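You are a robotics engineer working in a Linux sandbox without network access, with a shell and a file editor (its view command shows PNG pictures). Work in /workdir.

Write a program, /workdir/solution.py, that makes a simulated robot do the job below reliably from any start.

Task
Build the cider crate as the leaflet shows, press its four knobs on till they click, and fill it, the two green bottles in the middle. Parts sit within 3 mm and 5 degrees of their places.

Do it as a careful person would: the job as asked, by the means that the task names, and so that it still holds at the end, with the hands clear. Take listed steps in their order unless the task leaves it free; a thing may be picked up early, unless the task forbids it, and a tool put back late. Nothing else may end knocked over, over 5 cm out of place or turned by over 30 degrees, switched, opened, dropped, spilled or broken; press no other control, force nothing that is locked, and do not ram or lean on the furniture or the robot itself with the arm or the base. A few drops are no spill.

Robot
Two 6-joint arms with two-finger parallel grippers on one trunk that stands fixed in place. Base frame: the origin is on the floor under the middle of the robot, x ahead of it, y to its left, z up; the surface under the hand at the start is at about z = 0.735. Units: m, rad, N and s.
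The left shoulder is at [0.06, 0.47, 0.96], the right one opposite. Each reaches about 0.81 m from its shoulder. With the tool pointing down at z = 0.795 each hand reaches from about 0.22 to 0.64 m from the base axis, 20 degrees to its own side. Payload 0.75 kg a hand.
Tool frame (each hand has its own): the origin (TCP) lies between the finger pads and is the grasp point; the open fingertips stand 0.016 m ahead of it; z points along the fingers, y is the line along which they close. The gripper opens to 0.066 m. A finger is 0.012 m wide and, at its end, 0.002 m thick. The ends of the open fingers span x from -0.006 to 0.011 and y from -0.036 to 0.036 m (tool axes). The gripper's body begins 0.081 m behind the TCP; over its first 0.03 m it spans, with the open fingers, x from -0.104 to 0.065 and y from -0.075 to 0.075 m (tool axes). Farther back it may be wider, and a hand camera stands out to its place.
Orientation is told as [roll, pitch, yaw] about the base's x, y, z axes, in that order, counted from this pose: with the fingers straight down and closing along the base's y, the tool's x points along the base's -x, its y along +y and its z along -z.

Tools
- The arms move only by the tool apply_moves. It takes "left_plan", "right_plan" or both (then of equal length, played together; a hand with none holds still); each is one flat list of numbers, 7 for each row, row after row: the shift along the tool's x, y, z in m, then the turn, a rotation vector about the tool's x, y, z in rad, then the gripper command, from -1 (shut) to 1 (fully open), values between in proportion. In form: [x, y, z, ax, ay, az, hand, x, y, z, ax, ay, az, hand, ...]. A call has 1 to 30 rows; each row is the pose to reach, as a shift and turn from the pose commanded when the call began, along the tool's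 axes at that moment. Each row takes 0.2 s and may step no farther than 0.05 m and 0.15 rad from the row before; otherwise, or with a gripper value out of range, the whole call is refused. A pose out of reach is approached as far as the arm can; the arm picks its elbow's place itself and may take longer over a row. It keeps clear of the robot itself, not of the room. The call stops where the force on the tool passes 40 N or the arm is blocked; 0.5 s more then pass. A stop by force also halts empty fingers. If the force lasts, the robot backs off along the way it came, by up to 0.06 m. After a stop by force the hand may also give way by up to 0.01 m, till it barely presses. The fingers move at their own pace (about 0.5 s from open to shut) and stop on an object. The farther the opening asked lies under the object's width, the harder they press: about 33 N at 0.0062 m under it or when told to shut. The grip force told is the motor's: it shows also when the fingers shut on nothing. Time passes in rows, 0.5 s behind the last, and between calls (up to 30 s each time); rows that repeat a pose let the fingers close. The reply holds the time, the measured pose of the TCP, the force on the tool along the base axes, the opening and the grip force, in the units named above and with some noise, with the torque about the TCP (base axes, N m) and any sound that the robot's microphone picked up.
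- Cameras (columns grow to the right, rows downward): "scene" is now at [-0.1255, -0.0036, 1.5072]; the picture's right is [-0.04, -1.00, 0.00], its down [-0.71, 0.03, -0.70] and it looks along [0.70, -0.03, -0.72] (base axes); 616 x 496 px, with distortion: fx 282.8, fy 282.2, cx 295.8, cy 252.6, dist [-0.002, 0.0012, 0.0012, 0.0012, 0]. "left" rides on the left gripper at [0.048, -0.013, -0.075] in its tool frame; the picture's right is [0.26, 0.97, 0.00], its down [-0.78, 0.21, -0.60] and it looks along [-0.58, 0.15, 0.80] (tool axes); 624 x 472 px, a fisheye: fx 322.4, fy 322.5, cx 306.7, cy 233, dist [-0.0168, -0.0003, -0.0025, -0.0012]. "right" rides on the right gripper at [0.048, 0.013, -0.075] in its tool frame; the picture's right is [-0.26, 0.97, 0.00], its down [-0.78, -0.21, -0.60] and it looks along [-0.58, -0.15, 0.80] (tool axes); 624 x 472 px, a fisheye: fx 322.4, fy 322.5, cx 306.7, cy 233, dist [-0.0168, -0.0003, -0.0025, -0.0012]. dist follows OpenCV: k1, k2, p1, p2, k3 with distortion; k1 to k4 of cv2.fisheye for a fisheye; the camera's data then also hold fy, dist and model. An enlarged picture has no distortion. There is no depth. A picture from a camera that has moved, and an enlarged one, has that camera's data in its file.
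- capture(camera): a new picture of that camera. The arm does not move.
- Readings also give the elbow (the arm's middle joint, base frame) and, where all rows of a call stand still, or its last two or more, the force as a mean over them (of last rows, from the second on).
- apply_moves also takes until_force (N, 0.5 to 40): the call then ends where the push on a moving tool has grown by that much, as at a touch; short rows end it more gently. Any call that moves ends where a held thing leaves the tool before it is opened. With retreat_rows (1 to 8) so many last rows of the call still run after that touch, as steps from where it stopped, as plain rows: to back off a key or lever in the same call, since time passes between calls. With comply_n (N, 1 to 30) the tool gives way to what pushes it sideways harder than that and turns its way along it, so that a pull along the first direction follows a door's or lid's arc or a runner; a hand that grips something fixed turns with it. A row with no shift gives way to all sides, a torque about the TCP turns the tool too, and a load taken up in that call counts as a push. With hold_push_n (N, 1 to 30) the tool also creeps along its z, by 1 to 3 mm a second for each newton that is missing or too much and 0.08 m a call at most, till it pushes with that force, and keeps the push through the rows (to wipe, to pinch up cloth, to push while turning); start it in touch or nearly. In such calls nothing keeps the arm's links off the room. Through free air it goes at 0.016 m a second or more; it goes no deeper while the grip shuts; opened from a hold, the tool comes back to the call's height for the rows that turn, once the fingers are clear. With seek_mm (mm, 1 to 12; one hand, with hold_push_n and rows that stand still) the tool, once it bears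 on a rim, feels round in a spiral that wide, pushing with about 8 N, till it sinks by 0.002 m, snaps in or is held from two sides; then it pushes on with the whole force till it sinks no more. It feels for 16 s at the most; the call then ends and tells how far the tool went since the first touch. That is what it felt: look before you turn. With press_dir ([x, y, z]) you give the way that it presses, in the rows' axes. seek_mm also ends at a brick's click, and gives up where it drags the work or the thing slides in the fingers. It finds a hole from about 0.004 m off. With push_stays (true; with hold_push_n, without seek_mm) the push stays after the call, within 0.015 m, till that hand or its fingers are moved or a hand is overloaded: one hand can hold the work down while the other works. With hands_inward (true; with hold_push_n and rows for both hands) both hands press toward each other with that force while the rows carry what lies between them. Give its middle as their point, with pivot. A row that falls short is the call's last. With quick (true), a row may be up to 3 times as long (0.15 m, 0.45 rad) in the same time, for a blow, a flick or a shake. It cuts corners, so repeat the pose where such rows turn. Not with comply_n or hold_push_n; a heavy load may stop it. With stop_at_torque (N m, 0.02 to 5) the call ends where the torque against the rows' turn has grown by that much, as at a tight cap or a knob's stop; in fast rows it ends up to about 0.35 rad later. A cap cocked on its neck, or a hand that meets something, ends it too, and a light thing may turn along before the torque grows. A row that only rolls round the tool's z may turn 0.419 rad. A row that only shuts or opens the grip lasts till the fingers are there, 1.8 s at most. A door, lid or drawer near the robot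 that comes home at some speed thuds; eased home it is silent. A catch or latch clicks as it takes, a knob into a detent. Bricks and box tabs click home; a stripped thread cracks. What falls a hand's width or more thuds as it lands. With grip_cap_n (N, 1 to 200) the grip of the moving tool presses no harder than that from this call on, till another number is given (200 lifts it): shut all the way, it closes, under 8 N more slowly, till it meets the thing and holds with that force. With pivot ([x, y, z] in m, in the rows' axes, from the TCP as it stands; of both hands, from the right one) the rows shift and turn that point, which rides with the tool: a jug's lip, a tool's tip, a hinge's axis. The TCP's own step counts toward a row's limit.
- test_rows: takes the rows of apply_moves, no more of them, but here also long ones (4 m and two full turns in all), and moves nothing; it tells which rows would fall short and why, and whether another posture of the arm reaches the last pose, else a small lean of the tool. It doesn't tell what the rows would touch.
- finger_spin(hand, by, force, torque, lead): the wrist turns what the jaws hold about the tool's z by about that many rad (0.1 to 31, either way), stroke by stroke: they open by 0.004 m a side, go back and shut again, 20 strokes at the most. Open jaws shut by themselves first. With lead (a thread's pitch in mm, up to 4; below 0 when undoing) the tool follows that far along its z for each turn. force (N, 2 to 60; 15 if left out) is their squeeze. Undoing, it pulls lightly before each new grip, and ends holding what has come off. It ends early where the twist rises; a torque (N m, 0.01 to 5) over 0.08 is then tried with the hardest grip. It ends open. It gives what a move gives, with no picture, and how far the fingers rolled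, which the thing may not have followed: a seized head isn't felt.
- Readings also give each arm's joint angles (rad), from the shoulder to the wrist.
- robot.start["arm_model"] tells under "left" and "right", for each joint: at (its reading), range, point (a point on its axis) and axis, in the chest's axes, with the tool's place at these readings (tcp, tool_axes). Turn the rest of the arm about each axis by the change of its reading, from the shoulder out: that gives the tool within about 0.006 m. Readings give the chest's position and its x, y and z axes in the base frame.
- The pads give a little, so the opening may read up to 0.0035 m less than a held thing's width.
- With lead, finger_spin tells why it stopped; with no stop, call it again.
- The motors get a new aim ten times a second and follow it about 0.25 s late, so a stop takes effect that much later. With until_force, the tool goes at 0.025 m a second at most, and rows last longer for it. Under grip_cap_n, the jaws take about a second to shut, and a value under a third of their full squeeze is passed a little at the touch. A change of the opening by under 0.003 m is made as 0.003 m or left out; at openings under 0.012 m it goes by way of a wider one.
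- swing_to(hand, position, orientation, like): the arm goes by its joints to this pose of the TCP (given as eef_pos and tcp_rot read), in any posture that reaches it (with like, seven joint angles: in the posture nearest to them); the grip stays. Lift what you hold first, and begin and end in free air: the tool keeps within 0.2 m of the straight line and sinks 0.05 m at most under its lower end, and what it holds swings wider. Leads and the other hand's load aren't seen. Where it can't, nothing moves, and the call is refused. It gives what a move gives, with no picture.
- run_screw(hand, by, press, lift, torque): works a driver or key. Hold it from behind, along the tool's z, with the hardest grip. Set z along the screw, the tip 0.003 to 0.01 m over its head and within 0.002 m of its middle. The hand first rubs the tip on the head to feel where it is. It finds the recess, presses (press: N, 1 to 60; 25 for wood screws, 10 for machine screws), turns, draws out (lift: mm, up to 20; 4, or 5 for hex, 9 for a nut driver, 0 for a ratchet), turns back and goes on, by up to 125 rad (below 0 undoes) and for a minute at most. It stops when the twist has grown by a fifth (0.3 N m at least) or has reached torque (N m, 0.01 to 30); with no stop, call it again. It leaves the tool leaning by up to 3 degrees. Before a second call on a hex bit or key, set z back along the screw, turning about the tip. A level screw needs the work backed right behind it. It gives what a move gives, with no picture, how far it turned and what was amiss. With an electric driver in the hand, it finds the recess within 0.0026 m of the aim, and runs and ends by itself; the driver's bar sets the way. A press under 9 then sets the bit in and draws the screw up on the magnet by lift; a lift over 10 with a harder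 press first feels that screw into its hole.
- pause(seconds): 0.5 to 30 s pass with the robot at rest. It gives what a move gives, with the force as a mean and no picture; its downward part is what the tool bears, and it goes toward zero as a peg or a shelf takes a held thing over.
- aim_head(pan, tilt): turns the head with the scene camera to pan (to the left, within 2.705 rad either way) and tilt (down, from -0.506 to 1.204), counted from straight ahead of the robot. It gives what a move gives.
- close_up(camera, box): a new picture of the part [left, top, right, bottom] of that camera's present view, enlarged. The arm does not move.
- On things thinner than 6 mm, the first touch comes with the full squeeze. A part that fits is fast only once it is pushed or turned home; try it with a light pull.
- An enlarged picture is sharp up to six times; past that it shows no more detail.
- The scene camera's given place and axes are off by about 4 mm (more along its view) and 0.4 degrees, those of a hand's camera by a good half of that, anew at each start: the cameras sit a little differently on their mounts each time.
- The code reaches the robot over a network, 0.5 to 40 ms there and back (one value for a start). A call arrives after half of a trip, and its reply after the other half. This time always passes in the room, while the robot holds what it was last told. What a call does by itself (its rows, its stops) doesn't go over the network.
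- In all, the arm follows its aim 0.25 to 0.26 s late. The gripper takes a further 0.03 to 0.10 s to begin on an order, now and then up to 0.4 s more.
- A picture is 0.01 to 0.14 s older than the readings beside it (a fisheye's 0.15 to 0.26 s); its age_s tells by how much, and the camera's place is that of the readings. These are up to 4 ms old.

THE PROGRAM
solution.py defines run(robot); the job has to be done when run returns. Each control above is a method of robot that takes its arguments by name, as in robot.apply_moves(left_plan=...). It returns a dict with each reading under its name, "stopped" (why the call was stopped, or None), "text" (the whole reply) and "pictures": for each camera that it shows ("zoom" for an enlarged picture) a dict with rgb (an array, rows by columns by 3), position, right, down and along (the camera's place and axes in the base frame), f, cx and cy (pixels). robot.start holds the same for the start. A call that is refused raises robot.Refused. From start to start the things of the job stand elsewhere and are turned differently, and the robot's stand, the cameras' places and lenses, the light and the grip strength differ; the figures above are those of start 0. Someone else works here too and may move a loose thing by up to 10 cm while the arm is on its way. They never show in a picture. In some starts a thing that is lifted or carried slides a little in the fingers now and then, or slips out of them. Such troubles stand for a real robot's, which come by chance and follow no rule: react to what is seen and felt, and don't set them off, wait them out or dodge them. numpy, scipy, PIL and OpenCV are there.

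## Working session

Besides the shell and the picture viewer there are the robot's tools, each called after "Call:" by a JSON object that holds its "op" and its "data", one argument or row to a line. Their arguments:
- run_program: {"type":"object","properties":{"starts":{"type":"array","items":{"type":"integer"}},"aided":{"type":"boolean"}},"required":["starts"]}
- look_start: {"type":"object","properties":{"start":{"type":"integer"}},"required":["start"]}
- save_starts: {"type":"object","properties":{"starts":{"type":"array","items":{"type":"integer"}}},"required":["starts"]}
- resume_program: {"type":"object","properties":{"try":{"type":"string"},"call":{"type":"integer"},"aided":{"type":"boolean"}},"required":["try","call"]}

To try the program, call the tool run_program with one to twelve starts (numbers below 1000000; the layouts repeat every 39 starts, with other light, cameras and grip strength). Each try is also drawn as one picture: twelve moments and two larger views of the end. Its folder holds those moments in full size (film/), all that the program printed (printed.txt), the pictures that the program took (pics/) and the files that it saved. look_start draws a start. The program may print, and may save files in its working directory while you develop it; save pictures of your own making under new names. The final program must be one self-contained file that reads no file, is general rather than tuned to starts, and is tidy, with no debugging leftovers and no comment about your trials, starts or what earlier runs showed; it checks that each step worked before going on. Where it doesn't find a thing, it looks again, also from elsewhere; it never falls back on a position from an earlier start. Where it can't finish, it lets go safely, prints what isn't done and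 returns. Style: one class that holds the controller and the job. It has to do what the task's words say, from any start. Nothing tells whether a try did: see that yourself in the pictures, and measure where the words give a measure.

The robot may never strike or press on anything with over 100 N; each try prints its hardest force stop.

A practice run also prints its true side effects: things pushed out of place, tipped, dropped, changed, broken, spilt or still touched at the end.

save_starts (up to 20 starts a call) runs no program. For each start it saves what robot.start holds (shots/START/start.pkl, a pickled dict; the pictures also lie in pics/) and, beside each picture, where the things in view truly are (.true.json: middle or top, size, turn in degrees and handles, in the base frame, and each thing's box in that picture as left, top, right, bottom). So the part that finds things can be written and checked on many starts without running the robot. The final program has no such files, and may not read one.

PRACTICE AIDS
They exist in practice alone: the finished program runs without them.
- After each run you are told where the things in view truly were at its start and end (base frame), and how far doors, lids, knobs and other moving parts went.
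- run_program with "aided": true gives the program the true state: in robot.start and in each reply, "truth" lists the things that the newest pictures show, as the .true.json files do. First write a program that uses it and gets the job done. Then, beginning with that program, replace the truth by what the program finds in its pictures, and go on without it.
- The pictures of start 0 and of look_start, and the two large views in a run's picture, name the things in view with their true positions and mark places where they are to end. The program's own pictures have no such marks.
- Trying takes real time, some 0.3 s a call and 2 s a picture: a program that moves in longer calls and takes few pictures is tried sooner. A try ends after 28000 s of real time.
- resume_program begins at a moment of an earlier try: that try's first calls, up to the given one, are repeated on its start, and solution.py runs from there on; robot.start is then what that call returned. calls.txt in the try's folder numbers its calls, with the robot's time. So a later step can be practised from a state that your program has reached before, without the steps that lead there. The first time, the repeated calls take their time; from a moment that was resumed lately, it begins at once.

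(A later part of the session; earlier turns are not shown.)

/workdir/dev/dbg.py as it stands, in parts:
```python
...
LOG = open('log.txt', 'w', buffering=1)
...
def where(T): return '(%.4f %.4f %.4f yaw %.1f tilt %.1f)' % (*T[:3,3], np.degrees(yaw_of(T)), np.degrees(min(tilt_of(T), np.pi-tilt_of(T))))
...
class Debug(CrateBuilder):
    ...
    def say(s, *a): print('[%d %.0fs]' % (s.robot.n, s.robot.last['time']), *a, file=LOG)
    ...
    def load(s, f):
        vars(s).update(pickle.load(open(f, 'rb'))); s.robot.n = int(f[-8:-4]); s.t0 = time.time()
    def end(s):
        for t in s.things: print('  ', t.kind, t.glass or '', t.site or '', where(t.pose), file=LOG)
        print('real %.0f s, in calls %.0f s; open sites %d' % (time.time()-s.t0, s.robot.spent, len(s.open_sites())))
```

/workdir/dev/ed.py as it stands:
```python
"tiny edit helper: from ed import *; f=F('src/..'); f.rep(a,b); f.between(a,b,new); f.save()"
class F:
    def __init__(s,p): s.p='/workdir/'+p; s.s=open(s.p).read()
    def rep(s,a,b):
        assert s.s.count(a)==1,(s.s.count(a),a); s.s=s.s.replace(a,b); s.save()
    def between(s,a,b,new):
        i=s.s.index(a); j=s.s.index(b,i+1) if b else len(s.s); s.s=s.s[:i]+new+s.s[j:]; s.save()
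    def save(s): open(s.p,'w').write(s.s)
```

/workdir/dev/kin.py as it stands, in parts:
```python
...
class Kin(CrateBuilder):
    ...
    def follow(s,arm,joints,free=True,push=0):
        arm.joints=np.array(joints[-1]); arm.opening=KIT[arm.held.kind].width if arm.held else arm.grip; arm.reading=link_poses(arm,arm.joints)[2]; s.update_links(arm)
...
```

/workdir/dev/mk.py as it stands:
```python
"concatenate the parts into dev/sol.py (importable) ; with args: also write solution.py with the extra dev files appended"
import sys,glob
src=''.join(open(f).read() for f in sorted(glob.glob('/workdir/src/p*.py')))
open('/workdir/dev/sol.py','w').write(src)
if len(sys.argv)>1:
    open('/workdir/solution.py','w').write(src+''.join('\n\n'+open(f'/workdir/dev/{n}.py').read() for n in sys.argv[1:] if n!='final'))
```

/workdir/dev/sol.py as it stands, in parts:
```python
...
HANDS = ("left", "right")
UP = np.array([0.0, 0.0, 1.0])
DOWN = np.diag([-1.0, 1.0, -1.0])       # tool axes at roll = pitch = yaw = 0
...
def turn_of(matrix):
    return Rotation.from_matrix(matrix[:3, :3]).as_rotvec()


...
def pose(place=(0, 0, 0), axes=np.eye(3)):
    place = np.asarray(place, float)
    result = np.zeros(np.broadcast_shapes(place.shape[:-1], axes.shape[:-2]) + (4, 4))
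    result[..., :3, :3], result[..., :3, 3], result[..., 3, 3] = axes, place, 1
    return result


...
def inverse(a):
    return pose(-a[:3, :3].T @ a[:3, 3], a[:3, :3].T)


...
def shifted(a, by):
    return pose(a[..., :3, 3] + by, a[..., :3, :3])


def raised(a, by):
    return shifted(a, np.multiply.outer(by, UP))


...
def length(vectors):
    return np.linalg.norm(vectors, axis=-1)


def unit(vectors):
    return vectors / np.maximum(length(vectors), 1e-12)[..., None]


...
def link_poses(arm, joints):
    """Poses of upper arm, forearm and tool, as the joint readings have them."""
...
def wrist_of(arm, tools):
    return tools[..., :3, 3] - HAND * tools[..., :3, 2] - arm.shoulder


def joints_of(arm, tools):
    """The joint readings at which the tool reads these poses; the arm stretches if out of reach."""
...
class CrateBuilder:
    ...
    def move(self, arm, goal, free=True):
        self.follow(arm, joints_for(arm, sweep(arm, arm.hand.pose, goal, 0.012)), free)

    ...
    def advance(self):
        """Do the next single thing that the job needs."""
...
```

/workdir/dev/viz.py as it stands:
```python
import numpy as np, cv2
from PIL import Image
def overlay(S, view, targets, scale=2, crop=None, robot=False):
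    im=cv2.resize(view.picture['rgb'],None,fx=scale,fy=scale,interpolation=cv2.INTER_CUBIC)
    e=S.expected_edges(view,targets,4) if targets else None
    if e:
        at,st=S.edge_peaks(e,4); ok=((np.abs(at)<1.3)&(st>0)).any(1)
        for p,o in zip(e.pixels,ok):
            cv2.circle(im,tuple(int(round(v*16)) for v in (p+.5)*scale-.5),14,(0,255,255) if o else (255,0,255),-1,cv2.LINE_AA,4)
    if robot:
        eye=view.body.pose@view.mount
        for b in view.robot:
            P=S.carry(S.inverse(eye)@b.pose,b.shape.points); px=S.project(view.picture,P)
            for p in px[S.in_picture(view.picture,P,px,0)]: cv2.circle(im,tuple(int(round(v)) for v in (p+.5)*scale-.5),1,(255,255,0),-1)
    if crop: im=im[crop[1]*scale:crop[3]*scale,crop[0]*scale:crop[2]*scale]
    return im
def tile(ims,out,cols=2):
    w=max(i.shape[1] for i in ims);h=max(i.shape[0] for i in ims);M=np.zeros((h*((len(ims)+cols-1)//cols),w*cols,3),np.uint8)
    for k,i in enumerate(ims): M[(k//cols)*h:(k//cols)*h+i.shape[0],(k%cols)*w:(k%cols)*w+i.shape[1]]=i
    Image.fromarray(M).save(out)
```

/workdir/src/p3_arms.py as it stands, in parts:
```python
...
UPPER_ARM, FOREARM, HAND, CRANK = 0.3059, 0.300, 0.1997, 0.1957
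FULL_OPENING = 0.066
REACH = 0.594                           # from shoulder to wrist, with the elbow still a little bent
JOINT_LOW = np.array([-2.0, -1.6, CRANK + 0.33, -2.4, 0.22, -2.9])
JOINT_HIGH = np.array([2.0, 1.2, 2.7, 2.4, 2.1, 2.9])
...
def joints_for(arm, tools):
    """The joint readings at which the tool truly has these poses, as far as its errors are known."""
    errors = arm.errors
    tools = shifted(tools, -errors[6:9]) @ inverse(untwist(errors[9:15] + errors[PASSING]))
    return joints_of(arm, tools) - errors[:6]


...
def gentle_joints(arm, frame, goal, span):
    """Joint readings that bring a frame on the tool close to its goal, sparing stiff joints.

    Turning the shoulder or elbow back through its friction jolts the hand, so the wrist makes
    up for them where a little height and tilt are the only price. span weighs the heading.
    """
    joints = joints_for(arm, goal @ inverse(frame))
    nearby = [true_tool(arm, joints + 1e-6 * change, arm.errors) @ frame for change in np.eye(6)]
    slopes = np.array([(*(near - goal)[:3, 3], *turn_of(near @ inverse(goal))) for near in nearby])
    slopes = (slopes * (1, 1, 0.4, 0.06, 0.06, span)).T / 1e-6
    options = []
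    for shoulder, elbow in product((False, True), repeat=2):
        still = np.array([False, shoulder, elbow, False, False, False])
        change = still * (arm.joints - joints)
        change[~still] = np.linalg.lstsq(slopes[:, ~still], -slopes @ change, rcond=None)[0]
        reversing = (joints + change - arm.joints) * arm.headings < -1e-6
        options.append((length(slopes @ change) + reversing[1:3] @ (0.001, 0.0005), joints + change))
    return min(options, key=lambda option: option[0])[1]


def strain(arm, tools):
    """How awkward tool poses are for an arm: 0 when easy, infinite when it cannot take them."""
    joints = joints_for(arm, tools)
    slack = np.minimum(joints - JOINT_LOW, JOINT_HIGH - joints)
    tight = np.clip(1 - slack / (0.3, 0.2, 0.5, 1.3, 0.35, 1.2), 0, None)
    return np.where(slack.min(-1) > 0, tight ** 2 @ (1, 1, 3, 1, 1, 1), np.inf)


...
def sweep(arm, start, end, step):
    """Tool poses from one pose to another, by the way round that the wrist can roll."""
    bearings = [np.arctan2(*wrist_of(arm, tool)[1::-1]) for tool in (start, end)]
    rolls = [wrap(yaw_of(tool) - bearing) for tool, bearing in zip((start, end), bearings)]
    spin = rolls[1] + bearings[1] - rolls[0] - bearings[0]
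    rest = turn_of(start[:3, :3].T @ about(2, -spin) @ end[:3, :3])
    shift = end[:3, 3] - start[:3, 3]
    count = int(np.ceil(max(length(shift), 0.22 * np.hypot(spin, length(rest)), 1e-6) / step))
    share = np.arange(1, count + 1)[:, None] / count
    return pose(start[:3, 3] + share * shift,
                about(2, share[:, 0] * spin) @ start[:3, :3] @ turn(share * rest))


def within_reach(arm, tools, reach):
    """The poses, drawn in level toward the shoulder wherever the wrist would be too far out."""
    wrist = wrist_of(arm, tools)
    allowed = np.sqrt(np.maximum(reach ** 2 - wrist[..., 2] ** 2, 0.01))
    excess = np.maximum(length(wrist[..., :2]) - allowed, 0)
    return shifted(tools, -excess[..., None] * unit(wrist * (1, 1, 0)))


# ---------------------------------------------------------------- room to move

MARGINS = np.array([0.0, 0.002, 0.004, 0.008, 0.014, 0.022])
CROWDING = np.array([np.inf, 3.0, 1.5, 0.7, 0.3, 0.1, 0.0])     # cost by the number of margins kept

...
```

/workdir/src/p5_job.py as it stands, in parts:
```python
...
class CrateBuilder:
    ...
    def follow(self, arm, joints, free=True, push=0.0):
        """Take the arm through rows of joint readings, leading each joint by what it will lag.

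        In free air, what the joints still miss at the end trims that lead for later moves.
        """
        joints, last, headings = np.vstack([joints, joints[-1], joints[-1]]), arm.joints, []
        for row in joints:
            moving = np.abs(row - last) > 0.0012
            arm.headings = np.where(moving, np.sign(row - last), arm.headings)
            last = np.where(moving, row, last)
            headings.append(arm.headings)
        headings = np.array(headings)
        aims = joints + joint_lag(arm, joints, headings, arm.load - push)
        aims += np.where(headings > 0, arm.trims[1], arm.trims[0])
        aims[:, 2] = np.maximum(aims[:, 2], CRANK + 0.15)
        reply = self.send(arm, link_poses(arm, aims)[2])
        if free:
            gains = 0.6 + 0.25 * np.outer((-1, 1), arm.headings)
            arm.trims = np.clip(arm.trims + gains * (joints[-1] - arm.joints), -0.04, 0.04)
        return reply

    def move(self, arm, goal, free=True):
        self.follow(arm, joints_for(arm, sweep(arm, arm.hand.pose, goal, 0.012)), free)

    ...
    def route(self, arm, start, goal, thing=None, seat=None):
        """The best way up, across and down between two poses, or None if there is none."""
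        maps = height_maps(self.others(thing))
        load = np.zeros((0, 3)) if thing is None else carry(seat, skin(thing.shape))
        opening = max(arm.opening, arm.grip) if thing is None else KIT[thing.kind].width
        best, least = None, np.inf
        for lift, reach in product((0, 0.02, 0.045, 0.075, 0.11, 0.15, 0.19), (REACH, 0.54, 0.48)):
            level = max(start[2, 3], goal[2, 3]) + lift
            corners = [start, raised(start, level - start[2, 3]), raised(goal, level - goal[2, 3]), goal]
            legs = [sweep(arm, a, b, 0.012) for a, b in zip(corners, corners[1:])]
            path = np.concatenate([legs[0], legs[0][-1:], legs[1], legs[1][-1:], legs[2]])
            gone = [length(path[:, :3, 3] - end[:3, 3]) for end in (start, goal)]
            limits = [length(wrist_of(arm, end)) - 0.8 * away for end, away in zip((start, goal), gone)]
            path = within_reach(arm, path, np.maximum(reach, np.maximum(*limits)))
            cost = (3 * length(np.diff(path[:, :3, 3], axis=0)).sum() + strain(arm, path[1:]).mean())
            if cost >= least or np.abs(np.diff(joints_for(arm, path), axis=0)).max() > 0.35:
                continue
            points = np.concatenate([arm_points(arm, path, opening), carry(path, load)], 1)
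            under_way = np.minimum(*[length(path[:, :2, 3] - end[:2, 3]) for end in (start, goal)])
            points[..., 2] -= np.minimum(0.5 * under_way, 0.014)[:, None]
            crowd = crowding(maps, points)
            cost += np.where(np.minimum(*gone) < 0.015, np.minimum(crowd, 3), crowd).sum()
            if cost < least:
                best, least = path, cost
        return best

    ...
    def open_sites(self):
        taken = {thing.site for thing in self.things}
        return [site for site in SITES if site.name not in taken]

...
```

View /workdir/start0/pics/000_scene.png

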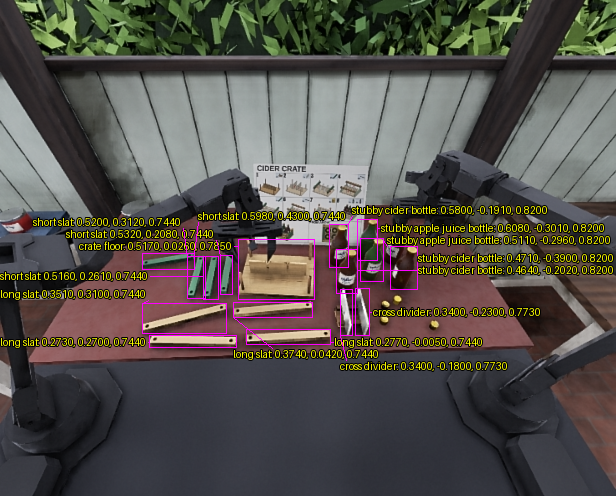

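```bash
cd /workdir && ls runs; ls runs/*/log.pkl; cat dev/base.py | head -50; cat dev/x2.py; cat runs/011_start0/printed.txt | tail -5
```

```text
003_start0
004_start0
005_start0
006_start1
006_start2
006_start3
007_start0
007_start1
007_start10
007_start11
007_start2
007_start3
007_start4
007_start5
007_start6
007_start7
007_start8
007_start9
008_start0
009_start0
010_start0
011_start0
runs/004_start0/log.pkl
runs/005_start0/log.pkl
runs/006_start1/log.pkl
runs/006_start2/log.pkl
runs/006_start3/log.pkl
runs/010_start0/log.pkl
import numpy as np, pickle, time
from scipy.spatial.transform import Rotation as Rot
DOWN=np.diag([-1.,1.,-1.])
def rv(v): return Rot.from_rotvec(v).as_matrix()
def lg(R): return Rot.from_matrix(R).as_rotvec()
def rpy2R(a): return Rot.from_euler('xyz',a).as_matrix()@DOWN
def R2rpy(R): return Rot.from_matrix(R@DOWN).as_euler('xyz')
def T_(R,p):
    T=np.eye(4);T[:3,:3]=R;T[:3,3]=p;return T
L1=np.hypot(.3,.06);L2=.3;L3=.1997;A1=.1957
def Rz(a): return rv([0,0,a])
def Ry(a): return rv([0,a,0])
def Rx(a): return rv([a,0,0])
def fk(side,q):
    s=1 if side=='right' else -1
    q=np.array(q,float)
    if len(q)==7: q=q[[0,1,3,4,5,6]]
    S=np.array([.06,-s*.47,.9599])
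    R=Rz(s*q[0]); e=S+R@Ry(q[1]+A1)@[0,0,L1]
    R=R@Ry(q[1]+q[2]); w=e+R@[0,0,L2]
    R=R@Rz(s*q[3])@Ry(q[4])@Rz(s*q[5])
    return T_(R,w+R@[0,0,L3])
def ik(side,T):
    s=1 if side=='right' else -1
    S=np.array([.06,-s*.47,.9599]); R=T[:3,:3]
    w=T[:3,3]-L3*R[:,2]-S
    a=np.arctan2(w[1],w[0]); r=np.hypot(w[0],w[1]); d=np.hypot(r,w[2])
    if d>L1+L2: return None
    el=np.arccos((d*d-L1*L1-L2*L2)/(2*L1*L2))
    q2=np.arctan2(r,w[2])-np.arctan2(L2*np.sin(el),L1+L2*np.cos(el))-A1
    q3=el+A1
    M=(Rz(a)@Ry(q2+q3)).T@R
    q5=np.arccos(np.clip(M[2,2],-1,1)); q4=np.arctan2(M[1,2],M[0,2]); q6=np.arctan2(M[2,1],-M[2,0])
    return np.array([s*a,q2,q3,s*q4,q5,s*q6])
class Dev:
    def __init__(s,robot):
        s.r=robot; s.last=robot.start; s.log=[]
        s.cmd={h:s.meas(h) for h in('left','right')}; s.g={'left':1,'right':1}
    def meas(s,h): return T_(rpy2R(s.last[h+'_tcp_rot']),s.last[h+'_eef_pos'])
    def q(s,h): return np.array(s.last[h+'_joint angles'])[[0,1,3,4,5,6]]
    def rec(s,tag,r,**k):
        d={a:b for a,b in r.items()}; d.update(tag=tag,cmd={h:c.copy() for h,c in s.cmd.items()},**k); s.log.append(d)
    def go(s,h,T,g=None,step=.04,rstep=.12,hold=0,tag='',**kw):
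        if g is not None: s.g[h]=g
        D=np.linalg.inv(s.cmd[h])@T; w=lg(D[:3,:3]); p=D[:3,3]
        n=max(1,int(np.ceil(max(np.linalg.norm(p)/step,np.linalg.norm(w)/rstep))))
        if n+hold>30:
            s.go(h,s.cmd[h]@T_(rv(w/2),p/2),g,step,rstep,0,tag,**kw); return s.go(h,T,g,step,rstep,hold,tag,**kw)
        rows=[]
        for i in list(range(1,n+1))+[n]*hold: rows+=[*map(float,p*i/n),*map(float,w*i/n),float(s.g[h])]
def run(robot):
    b=Debug(robot); b.verbose=False
    log=[]
    for a in b.arms.values(): b.swing(a,b.rest_pose(a))
    arm=b.arms['left']
    b.move(arm, tool_at((.44,.15,.90),0.3))
    q=joints_of(arm,arm.command)
    def go(tag,qs):
        b.send(arm, link_poses(arm,np.array(qs))[2]); log.append((tag,np.array(qs[-1]),arm.joints.copy(),b.robot.last['left_joint angles']))
    for k in range(8): go('hold',[q])
    d=np.array([1.5,0,0,0,0,0])*1e-3
    for s in (1,-1,1):
        for k in range(14): q=q+s*d; go('q0',[q])
    d=np.array([1.5,4,3,1.5,2,1.5])*1e-3
    for s in (1,-1,1,-1):
        for k in range(14): q=q+s*d; go('all',[q])
        for k in range(3): go('hold',[q])
    for rows in (1,2,4,8):
        for s in (1,-1,1,-1):
            qs=[q+s*d*12*(k+1)/rows for k in range(rows)]; q=qs[-1]; go('big%d'%rows,qs); go('hold',[q])
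    pickle.dump(log,open('log.pkl','wb'))
    reply = self.send(arm, link_poses(arm, aims)[2])
  File "solution.py", line 1053, in send
    raise RuntimeError(f"the {arm.name} arm was stopped: {reply['stopped']}")
RuntimeError: the left arm was stopped: stopped in row 5 (left hand): the force on the tool passed its limit at 40 N (the readings are from after the stop); the commanded pose is now the measured one
real 161 s, in calls 133 s; open sites 20
```

```bash
cd /workdir && python dev/mk.py && cat > dev/f1.py <<'E'
import sys,pickle; sys.path[:0]=['/workdir/dev']
from sol import *
np.set_printoptions(precision=2,suppress=True,linewidth=200)
rows=[]
for f in ('006_start1','006_start2','006_start3','005_start0'):
    log=pickle.load(open(f'/workdir/runs/{f}/log.pkl','rb'))
    prev={}
    for d in log:
        if 'left_eef_pos' not in d: continue
        for n in HANDS:
            arm=Record(shoulder=np.array([.06,.47 if n=='left' else -.47,.9599]))
            T=pose(d[n+'_eef_pos'],Rotation.from_euler('xyz',d[n+'_tcp_rot']).as_matrix()@DOWN); q=joints_of(arm,T)
            if n in prev and np.abs(q-prev[n]).max()>.02:
                Ts=link_poses(arm,q+1e-6*np.eye(6))[2]
                J=np.array([(*(t-T)[:3,3],*turn_of(t@inverse(T))) for t in Ts])/1e-6
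                tau=J@np.r_[d[n+'_contact_force'],d[n+'_torque']]
                rows.append((f,n,q,q-prev[n],tau,length(wrist_of(arm,T)),np.array(d[n+'_contact_force'])))
            prev[n]=q
print(len(rows))
for r in rows[::3][:45]: print(r[0][-1],r[1][0],'%.3f'%r[5],'dq',r[3],'tau',r[4],'F',r[6])
E
python dev/f1.py
```

```text
332
1 r 0.356 dq [-0.84 -0.56  0.48 -0.    0.07 -0.84] tau [ 0.05 -0.2  -2.4   0.05 -1.65  0.02] F [ 6.4 -2.3  2.4]
1 l 0.388 dq [ 0.   -0.    0.   -0.01 -0.02  0.02] tau [-0.2  -0.3  -2.38  0.05 -1.06  0.08] F [ 4.3 -6.   1.6]
1 l 0.517 dq [ 0.01  0.   -0.   -0.01 -0.02 -0.  ] tau [-0.21  0.3   2.73 -0.29  2.16 -0.02] F [-9.1  4.9  0.6]
1 l 0.382 dq [ 0.    0.    0.   -0.02  0.    0.01] tau [ 0.07 -0.3  -3.11  0.1  -1.45  0.06] F [ 9.5 -2.6  1.3]
1 l 0.551 dq [-0.01  0.   -0.01 -0.01 -0.01  0.02] tau [-0.49 -0.67 -0.67 -0.02 -0.13  0.09] F [ 0.6 -1.8  1.4]
1 l 0.454 dq [-0.09 -0.46  0.62  0.21 -0.17 -0.39] tau [ 0.7   0.51 -3.52  0.06 -2.11 -0.08] F [  9.7 -11.   -0.1]
1 l 0.450 dq [-0.01 -0.    0.    0.01  0.03 -0.01] tau [ 0.4  -0.9  -0.05  0.02  0.02 -0.05] F [-0.9  2.5  1.1]
1 l 0.491 dq [-0.01  0.   -0.02 -0.04  0.02 -0.  ] tau [ 0.38  1.57  3.63 -0.17  1.82  0.03] F [-8.5  6.2 -3.1]
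1 l 0.544 dq [ 0.   -0.   -0.    0.    0.01  0.02] tau [-0.63  1.47  1.57 -0.36  0.4  -0.01] F [-3.4  1.5 -3.8]
1 l 0.481 dq [ 0.   -0.    0.01  0.    0.02  0.02] tau [ 0.45 -0.55 -2.81  0.12 -2.05  0.  ] F [ 7.7 -4.1 -0.8]
1 l 0.408 dq [ 0.08 -0.34  0.6   0.17 -0.49  0.37] tau [-0.52  0.28 -3.22 -0.13 -1.97 -0.07] F [  5.4 -10.6  -0.7]
1 l 0.326 dq [ 0.36 -0.2   0.33 -0.15 -0.17  0.5 ] tau [-0.24  0.18 -2.33  0.02 -1.35  0.06] F [ 6.  -5.5 -1.2]
1 l 0.324 dq [-0.   -0.    0.01 -0.02 -0.01 -0.03] tau [-0.07  0.07 -2.95  0.14 -1.52  0.11] F [ 7.8 -6.1 -0.5]
1 l 0.509 dq [ 0.09  0.48 -0.77 -0.33 -0.01  1.55] tau [-0.18  1.14  4.12  0.01  2.48  0.02] F [-9.5 10.1 -3.4]
1 l 0.421 dq [-0.02 -0.01  0.   -0.03 -0.01  0.03] tau [ 0.27  1.12 -2.56 -0.38 -1.55 -0.04] F [ 9.6 -7.6 -2.4]
1 l 0.418 dq [ 0.02 -0.    0.    0.01  0.   -0.  ] tau [-0.43  3.19  1.84  0.15 -0.07 -0.05] F [ 0.4 -2.  -7.4]
1 r 0.522 dq [ 0.    0.01 -0.   -0.03  0.01  0.02] tau [-0.37  1.11  3.99 -0.04  2.55  0.02] F [ -8.7 -11.   -2.5]
1 r 0.525 dq [-0.02 -0.02 -0.   -0.   -0.03 -0.  ] tau [-0.43  2.18 -0.56 -0.14 -1.17  0.02] F [ 6.4  6.2 -3.1]
1 r 0.540 dq [-0.02 -0.    0.01 -0.01 -0.01 -0.02] tau [-0.04 -0.58 -3.83  0.07 -2.84  0.01] F [ 6.1 14.6  2.2]
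1 r 0.510 dq [-0.02 -0.02 -0.01 -0.01  0.01 -0.01] tau [ 0.27  2.08 -0.1   0.21 -1.    0.01] F [ 3.4  4.9 -3.9]
1 r 0.477 dq [-0.02  0.   -0.    0.03 -0.01  0.  ] tau [ 0.18  0.43  2.75  0.12  1.61 -0.05] F [-6.8 -6.5 -1.7]
1 r 0.512 dq [-0.05  0.09 -0.18  0.21  0.39 -0.35] tau [ 0.06  1.71  4.23 -0.1   2.4  -0.02] F [-8.9 -8.8 -5. ]
1 r 0.510 dq [-0.01 -0.01  0.02  0.    0.03  0.  ] tau [-0.17  1.13 -1.15 -0.17 -1.57 -0.08] F [ 5.5  4.9 -2.2]
1 r 0.556 dq [-0.01 -0.   -0.   -0.   -0.   -0.03] tau [-0.05  1.91  0.    0.05 -0.9   0.02] F [ 4.   4.1 -3. ]
1 r 0.578 dq [-0.02 -0.   -0.02 -0.01  0.02 -0.01] tau [ 0.14  2.45  0.9   0.16 -0.72 -0.01] F [ 0.8  1.7 -5.2]
1 r 0.393 dq [-0.03 -0.72  1.09  0.01 -0.37  0.73] tau [-0.05  0.24 -3.35 -0.18 -2.06 -0.06] F [6.8 9.8 1.5]
1 r 0.389 dq [ 0.    0.    0.   -0.02  0.05 -0.  ] tau [-0.28 -0.8  -0.78 -0.05 -0.28  0.03] F [ 0.7 -0.4  1.7]
1 r 0.486 dq [ 0.03 -0.   -0.   -0.    0.01  0.  ] tau [ 0.12  3.1   1.11 -0.04 -0.67 -0.02] F [ 1.4  3.7 -6.7]
1 r 0.505 dq [-0.02  0.01  0.   -0.01  0.01  0.01] tau [-0.31 -0.77 -0.34 -0.03 -0.07 -0.02] F [-0.1 -1.3  1. ]
1 r 0.501 dq [ 0.01 -0.   -0.   -0.   -0.02 -0.01] tau [-0.41  1.77  0.75 -0.08 -0.14  0.04] F [ 2.   1.1 -3.2]
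1 r 0.571 dq [ 0.   -0.    0.02 -0.03 -0.03  0.  ] tau [-0.49 -2.31 -1.67 -0.08 -0.18 -0.01] F [2.2 1.4 5.2]
1 r 0.416 dq [-0.04 -0.65  0.93  0.01 -0.28 -2.17] tau [ 0.37  0.08 -3.3   0.13 -1.98 -0.02] F [6.4 9.6 1.9]
1 r 0.536 dq [-0.14  0.55 -0.65 -0.02  0.14  1.35] tau [-0.21  1.41  4.09 -0.    2.59 -0.  ] F [-10.2 -10.2  -3.9]
1 r 0.524 dq [ 0.16 -0.03  0.09  0.03 -0.04  0.55] tau [-0.17 -0.25 -4.1  -0.19 -3.11 -0.05] F [10.5 13.   1.2]
1 r 0.352 dq [-1.31 -0.95  0.84 -0.    0.1  -0.98] tau [-0.13  0.63  1.87 -0.09  0.2   0.03] F [-2.5  0.5 -5.5]
2 l 0.389 dq [-0.    0.    0.   -0.   -0.02  0.01] tau [-0.38 -0.26 -2.26  0.   -1.01  0.08] F [ 3.8 -6.   1.5]
2 l 0.517 dq [ 0.27  0.5  -0.65  0.3   0.64 -1.21] tau [ 0.56  1.35  4.04 -0.19  2.43  0.08] F [-10.9   8.3  -2.1]
2 l 0.387 dq [ 0.   -0.   -0.02  0.01  0.    0.01] tau [-0.2   0.69  2.21 -0.17  0.91 -0.09] F [-5.6  1.1 -2.1]
2 l 0.553 dq [0.04 0.01 0.   0.01 0.   0.  ] tau [-0.5  -0.68  0.77 -0.17  0.71 -0.08] F [-4.8  4.5  0.9]
2 l 0.447 dq [ 0.01 -0.01  0.02  0.01 -0.    0.03] tau [ 0.09  0.8  -3.1  -0.05 -1.93 -0.04] F [  8.4 -10.8  -0.9]
2 l 0.449 dq [-0.01  0.    0.    0.01  0.05 -0.01] tau [0.55 0.7  3.47 0.15 1.91 0.02] F [-5.4  9.4 -1.8]
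2 l 0.491 dq [-0.   -0.   -0.02 -0.05  0.02 -0.01] tau [ 0.02 -0.02  0.47  0.07  0.51  0.05] F [-1.3  0.8  0.6]
2 l 0.544 dq [ 0.   -0.    0.    0.    0.01  0.02] tau [-0.61  0.45 -1.07 -0.34 -1.42  0.01] F [ 3.  -4.6 -1.3]
2 l 0.520 dq [-0.01 -0.    0.   -0.   -0.02  0.  ] tau [ 0.1   0.19  2.16  0.09  1.88 -0.  ] F [-3.2  7.2  0.4]
2 l 0.404 dq [-0.03 -0.    0.   -0.02  0.02  0.  ] tau [-0.22  1.73 -0.27  0.03 -1.09  0.07] F [ 2.6 -4.4 -5.3]
```

```bash
cd /workdir && cat > dev/x4.py <<'E'
def run(robot):
    b=Debug(robot); b.load('/workdir/runs/011_start0/state_0067.pkl')
    class Stop(Exception): pass
    orig=b.pick
    def pick(way):
        orig(way); arm=way.arm; arm.load=3.3
        b.say('wrist',length(wrist_of(arm,arm.reading)),np.round(arm.joints,3).tolist())
        T=arm.hand.pose; out=unit(wrist_of(arm,T)*(1,1,0))
        def go(tag,d):
            try: b.move(arm,shifted(T,d))
            except RuntimeError as e: print(tag,b.robot.last['text'][:900],file=LOG)
            b.say(tag,'wrist %.3f'%length(wrist_of(arm,arm.reading)),'|F| %.1f'%length(arm.force),arm.headings)
        for k in (3,6,9,12,16,20,25): go('up',UP*k*1e-3)
        go('down',UP*.012); go('up',UP*.03)
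        for k in (4,10,20,30): go('in',UP*.03-out*k*1e-3)
        for k in (20,10,0): go('out',UP*.03-out*k*1e-3)
        go('in',UP*.03-out*.03); go('down',UP*.01-out*.03); go('up',UP*.04-out*.03); go('out',UP*.01)
        go('down',UP*0)
        raise Stop
    b.pick=pick
    try: b.advance()
    except Stop: pass
E
python dev/mk.py dbg x4
```

```text
(no output)
```

Call:
{"op": "resume_program", "data": {
  "try": "011_start0",
  "call": 67
}}

```text
start 0: the program crashed; ended at 126 s after 0 calls; force stops 0; side effects: none; picture: runs/012_start0/film.png
truly, at the start (base frame, m): crate floor middle [0.517, 0.026, 0.785], turned -96.0 degrees; short slat middle [0.532, 0.208, 0.744], turned 0.0 degrees; long slat middle [0.273, 0.27, 0.744], turned -93.0 degrees; short slat middle [0.516, 0.261, 0.744], turned 1.0 degrees; long slat middle [0.351, 0.31, 0.744], turned 105.0 degrees; short slat middle [0.52, 0.312, 0.744], turned 0.0 degrees; long slat middle [0.277, -0.005, 0.744], turned -88.0 degrees; short slat middle [0.598, 0.43, 0.744], turned -78.0 degrees; long slat middle [0.374, 0.042, 0.744], turned -86.0 degrees; cross divider middle [0.34, -0.18, 0.773], turned 0.0 degrees; cross divider middle [0.34, -0.23, 0.773], turned 0.0 degrees; stubby cider bottle middle [0.464, -0.202, 0.82], turned -102.0 degrees; stubby apple juice bottle middle [0.511, -0.296, 0.82], turned -77.0 degrees; stubby cider bottle middle [0.471, -0.39, 0.82], turned 147.0 degrees; stubby cider bottle middle [0.58, -0.191, 0.82], turned -66.0 degrees; stubby apple juice bottle middle [0.608, -0.301, 0.82], turned 98.0 degrees
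truly, at the end (base frame, m): crate floor middle [0.517, 0.026, 0.785], turned -96.0 degrees; short slat middle [0.532, 0.208, 0.744], turned 0.0 degrees; long slat middle [0.273, 0.27, 0.744], turned -93.0 degrees; short slat middle [0.516, 0.261, 0.744], turned 1.0 degrees; long slat middle [0.351, 0.31, 0.744], turned 105.0 degrees; short slat middle [0.52, 0.312, 0.744], turned 0.0 degrees; long slat middle [0.447, -0.529, 0.744], turned -180.0 degrees; short slat middle [0.598, 0.43, 0.744], turned -78.0 degrees; long slat middle [0.441, 0.474, 0.744], turned 91.0 degrees; cross divider middle [0.34, -0.18, 0.773], turned 0.0 degrees; cross divider middle [0.34, -0.23, 0.773], turned 0.0 degrees; stubby cider bottle middle [0.464, -0.202, 0.82], turned -102.0 degrees; stubby apple juice bottle middle [0.511, -0.296, 0.82], turned -77.0 degrees; stubby cider bottle middle [0.471, -0.39, 0.82], turned 147.0 degrees; stubby cider bottle middle [0.58, -0.191, 0.82], turned -66.0 degrees; stubby apple juice bottle middle [0.608, -0.301, 0.82], turned 98.0 degrees
Traceback (most recent call last):
  File "solution.py", line 1579, in run
    try: b.advance()
         ~~~~~~~~~^^
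  File "solution.py", line 1549, in advance
    pickle.dump({k: v for k, v in vars(s).items() if k != 'robot'}, open('state_%04d.pkl' % s.robot.n, 'wb'))
    ~~~~~~~~~~~^^^^^^^^^^^^^^^^^^^^^^^^^^^^^^^^^^^^^^^^^^^^^^^^^^^^^^^^^^^^^^^^^^^^^^^^^^^^^^^^^^^^^^^^^^^^^^
AttributeError: Can't get local object 'run.<locals>.pick'
```

```bash
cd /workdir && python - <<'E'
import re
s=open('dev/dbg.py').read()
s=s.replace("if k != 'robot'}","if k != 'robot' and not callable(v)}")
open('dev/dbg.py','w').write(s)
E
python dev/mk.py dbg x4
```

```text
(no output)
```

Call:
{"op": "resume_program", "data": {
  "try": "011_start0",
  "call": 67
}}

```text
start 0: the program ran to its end; ended at 172 s after 33 calls; force stops 8, the hardest at 40 N; side effects: porch crate base is still touched; picture: runs/013_start0/film.png
truly, at the start (base frame, m): crate floor middle [0.517, 0.026, 0.785], turned -96.0 degrees; short slat middle [0.532, 0.208, 0.744], turned 0.0 degrees; long slat middle [0.273, 0.27, 0.744], turned -93.0 degrees; short slat middle [0.516, 0.261, 0.744], turned 1.0 degrees; long slat middle [0.351, 0.31, 0.744], turned 105.0 degrees; short slat middle [0.52, 0.312, 0.744], turned 0.0 degrees; long slat middle [0.277, -0.005, 0.744], turned -88.0 degrees; short slat middle [0.598, 0.43, 0.744], turned -78.0 degrees; long slat middle [0.374, 0.042, 0.744], turned -86.0 degrees; cross divider middle [0.34, -0.18, 0.773], turned 0.0 degrees; cross divider middle [0.34, -0.23, 0.773], turned 0.0 degrees; stubby cider bottle middle [0.464, -0.202, 0.82], turned -102.0 degrees; stubby apple juice bottle middle [0.511, -0.296, 0.82], turned -77.0 degrees; stubby cider bottle middle [0.471, -0.39, 0.82], turned 147.0 degrees; stubby cider bottle middle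 [0.58, -0.191, 0.82], turned -66.0 degrees; stubby apple juice bottle middle [0.608, -0.301, 0.82], turned 98.0 degrees
truly, at the end (base frame, m): crate floor middle [0.521, 0.023, 0.789], turned -96.0 degrees; short slat middle [0.532, 0.208, 0.744], turned 0.0 degrees; long slat middle [0.273, 0.27, 0.744], turned -93.0 degrees; short slat middle [0.516, 0.261, 0.744], turned 1.0 degrees; long slat middle [0.351, 0.31, 0.744], turned 105.0 degrees; short slat middle [0.52, 0.312, 0.744], turned 0.0 degrees; long slat middle [0.447, -0.529, 0.744], turned -180.0 degrees; short slat middle [0.598, 0.43, 0.744], turned -78.0 degrees; long slat middle [0.441, 0.474, 0.744], turned 91.0 degrees; cross divider middle [0.34, -0.18, 0.773], turned 0.0 degrees; cross divider middle [0.34, -0.23, 0.773], turned 0.0 degrees; stubby cider bottle middle [0.464, -0.202, 0.82], turned -102.0 degrees; stubby apple juice bottle middle [0.511, -0.296, 0.82], turned -77.0 degrees; stubby cider bottle middle [0.471, -0.39, 0.82], turned 147.0 degrees; stubby cider bottle middle [0.58, -0.191, 0.82], turned -66.0 degrees; stubby apple juice bottle middle [0.608, -0.301, 0.82], turned 98.0 degrees
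```

```bash
cd /workdir && cut -c1-900 runs/013_start0/log.txt | tail -52
```

```text
left_tcp_rot: [-0.028, -0.559, -1.716]
left_contact_force: [-13.9, 10.1, -3.2]
left_torque: [-0.19, -0.12, 0.13]
left_opening: 0.0058
left_gripper_force: 32.4
left_joint angles: [0.623, 1.011, 0.0, 0.86, 0.574, 1.093, -1.326]
left_elbow: [0.2917, 0.3028, 1.0691]
right_eef_pos: [0.2639, -0.555, 1.0484]
right_tcp_rot: [-0.033, 0.014, 0.026]
right_contact_force: [0.5, 0.5, 0.5]
right_torque: [-0.05, 0.03, -0.02]
right_opening: 0.036
right_gripper_force: 0.0
right_joint angles: [-0.363, -0.457, 0.0, 2.053, -0.037, 1.546, -0.387]
right_elbow: [-0.0139, -0.4421, 1.255]
left joints allow a turn about the tool's z of: [1.745, -4.363]
chest position: [0.0, 0.0, 0.9599]
chest axes: [[1.0, 0.0, -0.0001], [0.0, 1.0, 0.0], [0.0001, 0.0, 1.0]]
head pan, tilt: [0.0, 0.922]
stops so far: 7, the hardest at 40 N
stopped in row 3 (left hand): the force on 
[97 168s] down wrist 0.573 |F| 17.5 [-1. -1.  1. -1. -1.  1.]
   !! call 98 apply_moves STOPPED stopped in row 4 (left hand): the force on the tool passed its limit at 40 N (the readings are from after the stop); the commanded pose is now the measured one
up time: 169.1
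left_eef_pos: [0.5007, 0.0352, 0.8086]
left_tcp_rot: [-0.045, -0.559, -1.707]
left_contact_force: [-16.3, 10.7, -2.4]
left_torque: [-0.22, -0.19, 0.18]
left_opening: 0.0058
left_gripper_force: 32.9
left_joint angles: [0.62, 1.004, 0.0, 0.883, 0.583, 1.094, -1.332]
left_elbow: [0.2919, 0.3042, 1.0709]
right_eef_pos: [0.2639, -0.555, 1.0484]
right_tcp_rot: [-0.033, 0.012, 0.026]
right_contact_force: [-0.4, -0.2, 0.6]
right_torque: [0.0, 0.0, -0.01]
right_opening: 0.036
right_gripper_force: 0.0
right_joint angles: [-0.363, -0.457, 0.0, 2.053, -0.037, 1.546, -0.387]
right_elbow: [-0.0139, -0.4421, 1.255]
left joints allow a turn about the tool's z of: [1.571, -4.363]
chest position: [0.0, 0.0, 0.9599]
chest axes: [[1.0, 0.0, -0.0001], [0.0, 1.0, 0.0], [0.0001, 0.0, 1.0]]
head pan, tilt: [0.0, 0.922]
stops so far: 8, the hardest at 40 N
stopped in row 4 (left hand): the force on t
[98 169s] up wrist 0.570 |F| 19.6 [-1. -1.  1. -1. -1.  1.]
[99 170s]       l 2 rows z 79.2 miss [ 4.6 -2.   6.8] [ -4.  -13.6  -1.1] F [-22.   14.9  -0.7] open 5.8
[99 170s] out wrist 0.589 |F| 26.6 [-1.  1. -1.  1.  1. -1.]
[100 172s]       l 2 rows z 66.1 miss [ 2.1 -2.4  3.7] [-11.   -7.    1.4] F [-17.7  12.9  -0.5] open 5.8
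[100 172s] down wrist 0.586 |F| 21.9 [-1.  1.  1. -1. -1.  1.]
[100 172s] TROUBLE Stop()
```

```bash
cd /workdir && grep -E '^\[|STOPPED' runs/013_start0/log.txt | sed -e 's/(left hand).*//' | cut -c1-150 | tail -56
```

```text
[69 137s]       l 36 rows z 122.1 miss [1.5 0.5 1.5] [-4.9 -6.7 -3. ] F [-19.   13.5   0.3] open 32.8
[70 137s]     look l hand [-2.5 -1.5  0.3] [-4.6 -0.1 -3.1] 9/16 all 403/519
[70 137s]           crate [-1.2 -2.8  0. ] [-0.  -0.  -2.1] sd [0.6 0.7 0.1] 182/208
[71 138s]       l 1 rows z 97.9 miss [ 2.8  1.3 -0.8] [ 3.6 -2.8 -4.3] F [-17.2  12.5   2.2] open 19.8
[72 139s]       l 1 rows z 73.7 miss [ 2.3 -5.6  4.9] [-10.5 -14.3   8.6] F [ 3.8 -1.9  1.5] open 19.8
[73 140s]       l 1 rows z 66.5 miss [-2.1 -1.3 -2.4] [ 1.4  5.4 -8.1] F [-0.5  0.2  2.5] open 19.8
[74 142s]       l 1 rows z 65.0 miss [-1.1  2.  -2.3] [ 6.2  2.7 -0.7] F [ 8.2 -6.8  0.4] open 19.8
[75 143s]       l 1 rows z 65.0 miss [-0.9  1.8 -3.8] [-0.3 10.9  2.9] F [-5.4  4.4  0. ] open 19.8
[76 144s]       l 1 rows z 67.0 miss [ 1.7 -1.   5.1] [-0.7 -7.2 -2.1] F [-19.3  13.3   2.7] open 19.8
[77 145s]       l 1 rows z 65.3 miss [ 0.4 -1.5  3.4] [-5.9 -8.3 -4.9] F [-8.9  5.2  2.6] open 19.8
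[78 146s]       l 1 rows z 62.5 miss [0.1 0.6 0.7] [4.3 3.3 9.9] F [0.4 0.1 2.5] open 19.8
[78 146s]     lower 8 calls, ends [0.2 0.7 0.6] [6.7 6.6 0.2]
[79 147s] wrist 0.5854636292718883 [-0.621, 1.114, 0.717, -0.568, 1.118, 1.301]
[80 148s]       l 1 rows z 64.1 miss [-1.4  0.  -1.3] [-17.1  11.3   1.4] F [ 21.1 -14.4  -9.7] open 5.8
[80 148s] up wrist 0.584 |F| 27.3 [ 1. -1. -1.  1.  1. -1.]
[81 149s]       l 1 rows z 65.4 miss [-2.3  0.8 -3. ] [-1.2 18.3  9.3] F [ 15.1 -10.1 -11.1] open 5.8
[81 149s] up wrist 0.585 |F| 21.3 [-1. -1. -1.  1.  1. -1.]
[82 150s]       l 1 rows z 70.1 miss [-0.5 -0.7 -1.4] [ 1.7  2.4 -4.3] F [  1.6  -1.3 -10.8] open 5.8
[82 150s] up wrist 0.586 |F| 11.0 [-1. -1. -1.  1.  1.  1.]
[83 152s]       l 1 rows z 73.3 miss [ 0.7 -0.7 -1.1] [-1.1 -3.7  7.2] F [ 25.2 -18.2  -9.8] open 5.8
[83 152s] up wrist 0.585 |F| 32.6 [-1. -1.  1.  1. -1. -1.]
[84 153s]       l 1 rows z 77.7 miss [-1.  -0.7 -0.7] [3.7 6.9 2.4] F [  1.8  -3.  -11.9] open 5.8
[84 153s] up wrist 0.586 |F| 12.4 [ 1. -1. -1.  1.  1. -1.]
[85 154s]       l 1 rows z 81.7 miss [ 0.1  0.1 -0.8] [ 2.7 -1.8 -4.2] F [ 12.   -9.4 -11.5] open 5.8
[85 154s] up wrist 0.586 |F| 19.1 [ 1. -1.  1.  1.  1.  1.]
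[86 155s]       l 1 rows z 90.9 miss [1.7 0.4 3.5] [-4.2 -6.7  0.4] F [ 14.6 -10.3 -10.3] open 5.8
[86 155s] up wrist 0.586 |F| 20.6 [ 1. -1.  1.  1.  1. -1.]
[87 156s]       l 2 rows z 81.2 miss [-0.7 -1.4  6.7] [-14.1   4.6   2.7] F [-4.3  3.9  0.3] open 5.8
[87 156s] down wrist 0.585 |F| 5.8 [-1.  1.  1. -1. -1.  1.]
[88 157s]       l 1 rows z 87.2 miss [ 0.  -0.7 -5.2] [ 7.4  1.4 -0.1] F [  2.7  -1.4 -11.3] open 5.8
[88 157s] up wrist 0.587 |F| 11.7 [-1. -1. -1.  1.  1. -1.]
   !! call 89 apply_moves STOPPED stopped in row 3 
[89 158s] in wrist 0.585 |F| 25.4 [ 1. -1.  1. -1. -1.  1.]
   !! call 90 apply_moves STOPPED stopped in row 3 
[90 159s] in wrist 0.580 |F| 22.0 [ 1. -1.  1. -1. -1.  1.]
   !! call 91 apply_moves STOPPED stopped in row 3 
[91 160s] in wrist 0.577 |F| 18.2 [ 1. -1.  1. -1. -1.  1.]
   !! call 92 apply_moves STOPPED stopped in row 4 
[92 162s] in wrist 0.570 |F| 20.8 [ 1. -1.  1. -1. -1.  1.]
   !! call 93 apply_moves STOPPED stopped in row 5 
[93 163s] out wrist 0.570 |F| 17.4 [ 1. -1.  1. -1. -1.  1.]
[94 165s]       l 3 rows z 83.0 miss [-2.9  1.5 -9.4] [-2.6 12.   4.3] F [ 21.9 -15.5 -22.4] open 5.8
[94 165s] out wrist 0.574 |F| 35.0 [ 1. -1. -1.  1.  1. -1.]
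[95 166s]       l 2 rows z 112.2 miss [ 3.1 -1.3 19.8] [-17.3 -24.1   3.5] F [-15.8  11.5  -1.9] open 5.8
[95 166s] out wrist 0.586 |F| 19.6 [-1.  1. -1.  1.  1. -1.]
   !! call 96 apply_moves STOPPED stopped in row 3 
[96 167s] in wrist 0.578 |F| 16.5 [-1. -1.  1. -1. -1.  1.]
   !! call 97 apply_moves STOPPED stopped in row 3 
[97 168s] down wrist 0.573 |F| 17.5 [-1. -1.  1. -1. -1.  1.]
   !! call 98 apply_moves STOPPED stopped in row 4 
[98 169s] up wrist 0.570 |F| 19.6 [-1. -1.  1. -1. -1.  1.]
[99 170s]       l 2 rows z 79.2 miss [ 4.6 -2.   6.8] [ -4.  -13.6  -1.1] F [-22.   14.9  -0.7] open 5.8
[99 170s] out wrist 0.589 |F| 26.6 [-1.  1. -1.  1.  1. -1.]
[100 172s]       l 2 rows z 66.1 miss [ 2.1 -2.4  3.7] [-11.   -7.    1.4] F [-17.7  12.9  -0.5] open 5.8
[100 172s] down wrist 0.586 |F| 21.9 [-1.  1.  1. -1. -1.  1.]
[100 172s] TROUBLE Stop()
```

```bash
cd /workdir && python - <<'E'
import sys; sys.path.insert(0,'/workdir/dev')
from ed import *
f=F('src/p3_arms.py')
f.rep('''REACH = 0.594                           # from shoulder to wrist, with the elbow still a little bent
JOINT_LOW = np.array([-2.0, -1.6, CRANK + 0.33, -2.4, 0.22, -2.9])''',
'''EASY_REACH, STRETCHED = 0.545, 1.08     # from shoulder to wrist, and the elbow's reading just beyond it
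JOINT_LOW = np.array([-2.0, -1.6, CRANK + 0.42, -2.4, 0.22, -2.9])''')
f.rep('''        options.append((length(slopes @ change) + reversing[1:3] @ (0.001, 0.0005), joints + change))''',
'''        step = joints + change - arm.joints
        hauling = joints[2] < STRETCHED and min(-step[1], step[2]) > 0.001
        cost = length(slopes @ change) + reversing[1:3] @ (0.001, 0.0005) + 0.02 * np.abs(step[1:3]).sum()
        options.append((cost + hauling, joints + change))''')
f.rep('''(0.3, 0.2, 0.5, 1.3, 0.35, 1.2), 0, None)
    return np.where(slack.min(-1) > 0, tight ** 2 @ (1, 1, 3, 1, 1, 1), np.inf)''',
'''(0.3, 0.2, 0.5, 1.3, 0.35, 1.2), 0, None)
    return np.where(slack.min(-1) > 0, tight ** 2 @ (1, 1, 3.5, 1, 1, 1), np.inf)''')
f.rep('''

# ---------------------------------------------------------------- room to move
''','''

def eased(arm, tools):
    """The path, changed so that a stretched arm rises from the shoulder before its elbow bends.

    When both joints haul it in at once, their friction reads as a collision and stops it.
    """
    joints = joints_for(arm, tools)
    top = joints[:np.logical_and.accumulate(joints[:, 2] < STRETCHED).sum() + 1, 1].argmin()
    waiting = np.minimum.accumulate(joints[:top + 1, 2])
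    elbow = np.concatenate([waiting, np.arange(waiting[-1], joints[top, 2], 0.04)[1:]])
    index = np.r_[:top, [top] * (len(elbow) - top), top:len(tools)]
    changed = joints[index]
    changed[:len(elbow), 2] = elbow
    wrists = [wrist_of(arm, link_poses(arm, rows)[2]) for rows in (changed, joints[index])]
    return shifted(tools[index], wrists[0] - wrists[1])[1:]


# ---------------------------------------------------------------- room to move
''')
f.rep('''    share = np.arange(1, count + 1)[:, None] / count''','''    share = np.arange(count + 1)[:, None] / count''')
f=F('src/p5_job.py')
f.rep('''            last = np.where(moving, row, last)
''','''            if row[2] < STRETCHED and arm.headings[1] < arm.headings[2] and moving[1] != moving[2]:
                arm.headings[1:3] = arm.headings[1 + moving[2]]
            last = np.where(moving, row, last)
''')
f.rep("self.follow(arm, joints_for(arm, sweep(arm, arm.hand.pose, goal, 0.012)), free)","self.follow(arm, joints_for(arm, eased(arm, sweep(arm, arm.hand.pose, goal, 0.012))), free)")
f.rep("(REACH, 0.54, 0.48)","(EASY_REACH, 0.49)")
f.rep("path = np.concatenate([legs[0], legs[0][-1:], legs[1], legs[1][-1:], legs[2]])","path = np.concatenate(legs)")
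f.rep('''            gone = [length(path[:, :3, 3] - end[:3, 3]) for end in (start, goal)]
            limits = [length(wrist_of(arm, end)) - 0.8 * away for end, away in zip((start, goal), gone)]
            path = within_reach(arm, path, np.maximum(reach, np.maximum(*limits)))
''','''            limits = [length(wrist_of(arm, end)) - 0.8 * length(path[:, :3, 3] - end[:3, 3]) for end in (start, goal)]
            path = eased(arm, within_reach(arm, path, np.maximum(reach, np.maximum(*limits))))
            gone = [length(path[:, :3, 3] - end[:3, 3]) for end in (start, goal)]
''')
E
cat > dev/x4.py <<'E'
def run(robot):
    b=Debug(robot); b.load('/workdir/runs/011_start0/state_0067.pkl')
    orig=b.travel; done=[]
    def travel(arm,goal):
        if arm.held is b.crate and not done:
            done.append(1)
            T=raised(arm.hand.pose,.05); out=unit(wrist_of(arm,T)*(1,1,0)); w=length(wrist_of(arm,T))
            at=lambda d: within_reach(arm,T[None],d)[0]
            b.move(arm,at(.52))
            for d in (.535,.545,.555,.565):
                try:
                    b.move(arm,at(d)); b.say('out',length(wrist_of(arm,arm.reading)))
                    b.follow(arm,joints_for(arm,np.array([at(d-.006)]))); b.say('in',length(wrist_of(arm,arm.reading)),length(arm.force))
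                    b.move(arm,at(d))
                    b.follow(arm,joints_for(arm,sweep(arm,arm.hand.pose,at(.48),.024)[1:])); b.say('fast in',length(wrist_of(arm,arm.reading)),length(arm.force))
                except RuntimeError as e: b.say('stop',d); b.move(arm,at(.5))
        orig(arm,goal)
    b.travel=travel
    try:
        while b.open_sites()[0].kind!='knob': b.advance()
    except Exception: traceback.print_exc()
    finally: b.end()
E
python dev/mk.py dbg x4 && OMP_NUM_THREADS=1 python dev/kin.py 0 | cut -c1-700
```

```text
0 24s 23 worst 3.8 LONG>0:1.7(0.276 -0.002 -89)(0.440 -0.525 -180) LONG<10:2.2(0.373 0.043 -86)(0.440 0.475 90) CRATE<35:2.5(0.518 0.027 -96)(0.348 -0.016 -0) di>12:0.4 di>12:0.5 sh<10:0.8 sh<20:1.2 lo>0:0.1 lo<0:0.1 sh<0:0.5 sh<20:1.3 lo<0:0.0 lo<40:3.8 kn>0:0.3 kn>12:0.5 kn>12:0.7 kn>34:2.0 bo>30:0.4 bo>20:0.2 bo>20:0.2 bo>10:0.2 bo>20:0.2 bo>20:0.2
```

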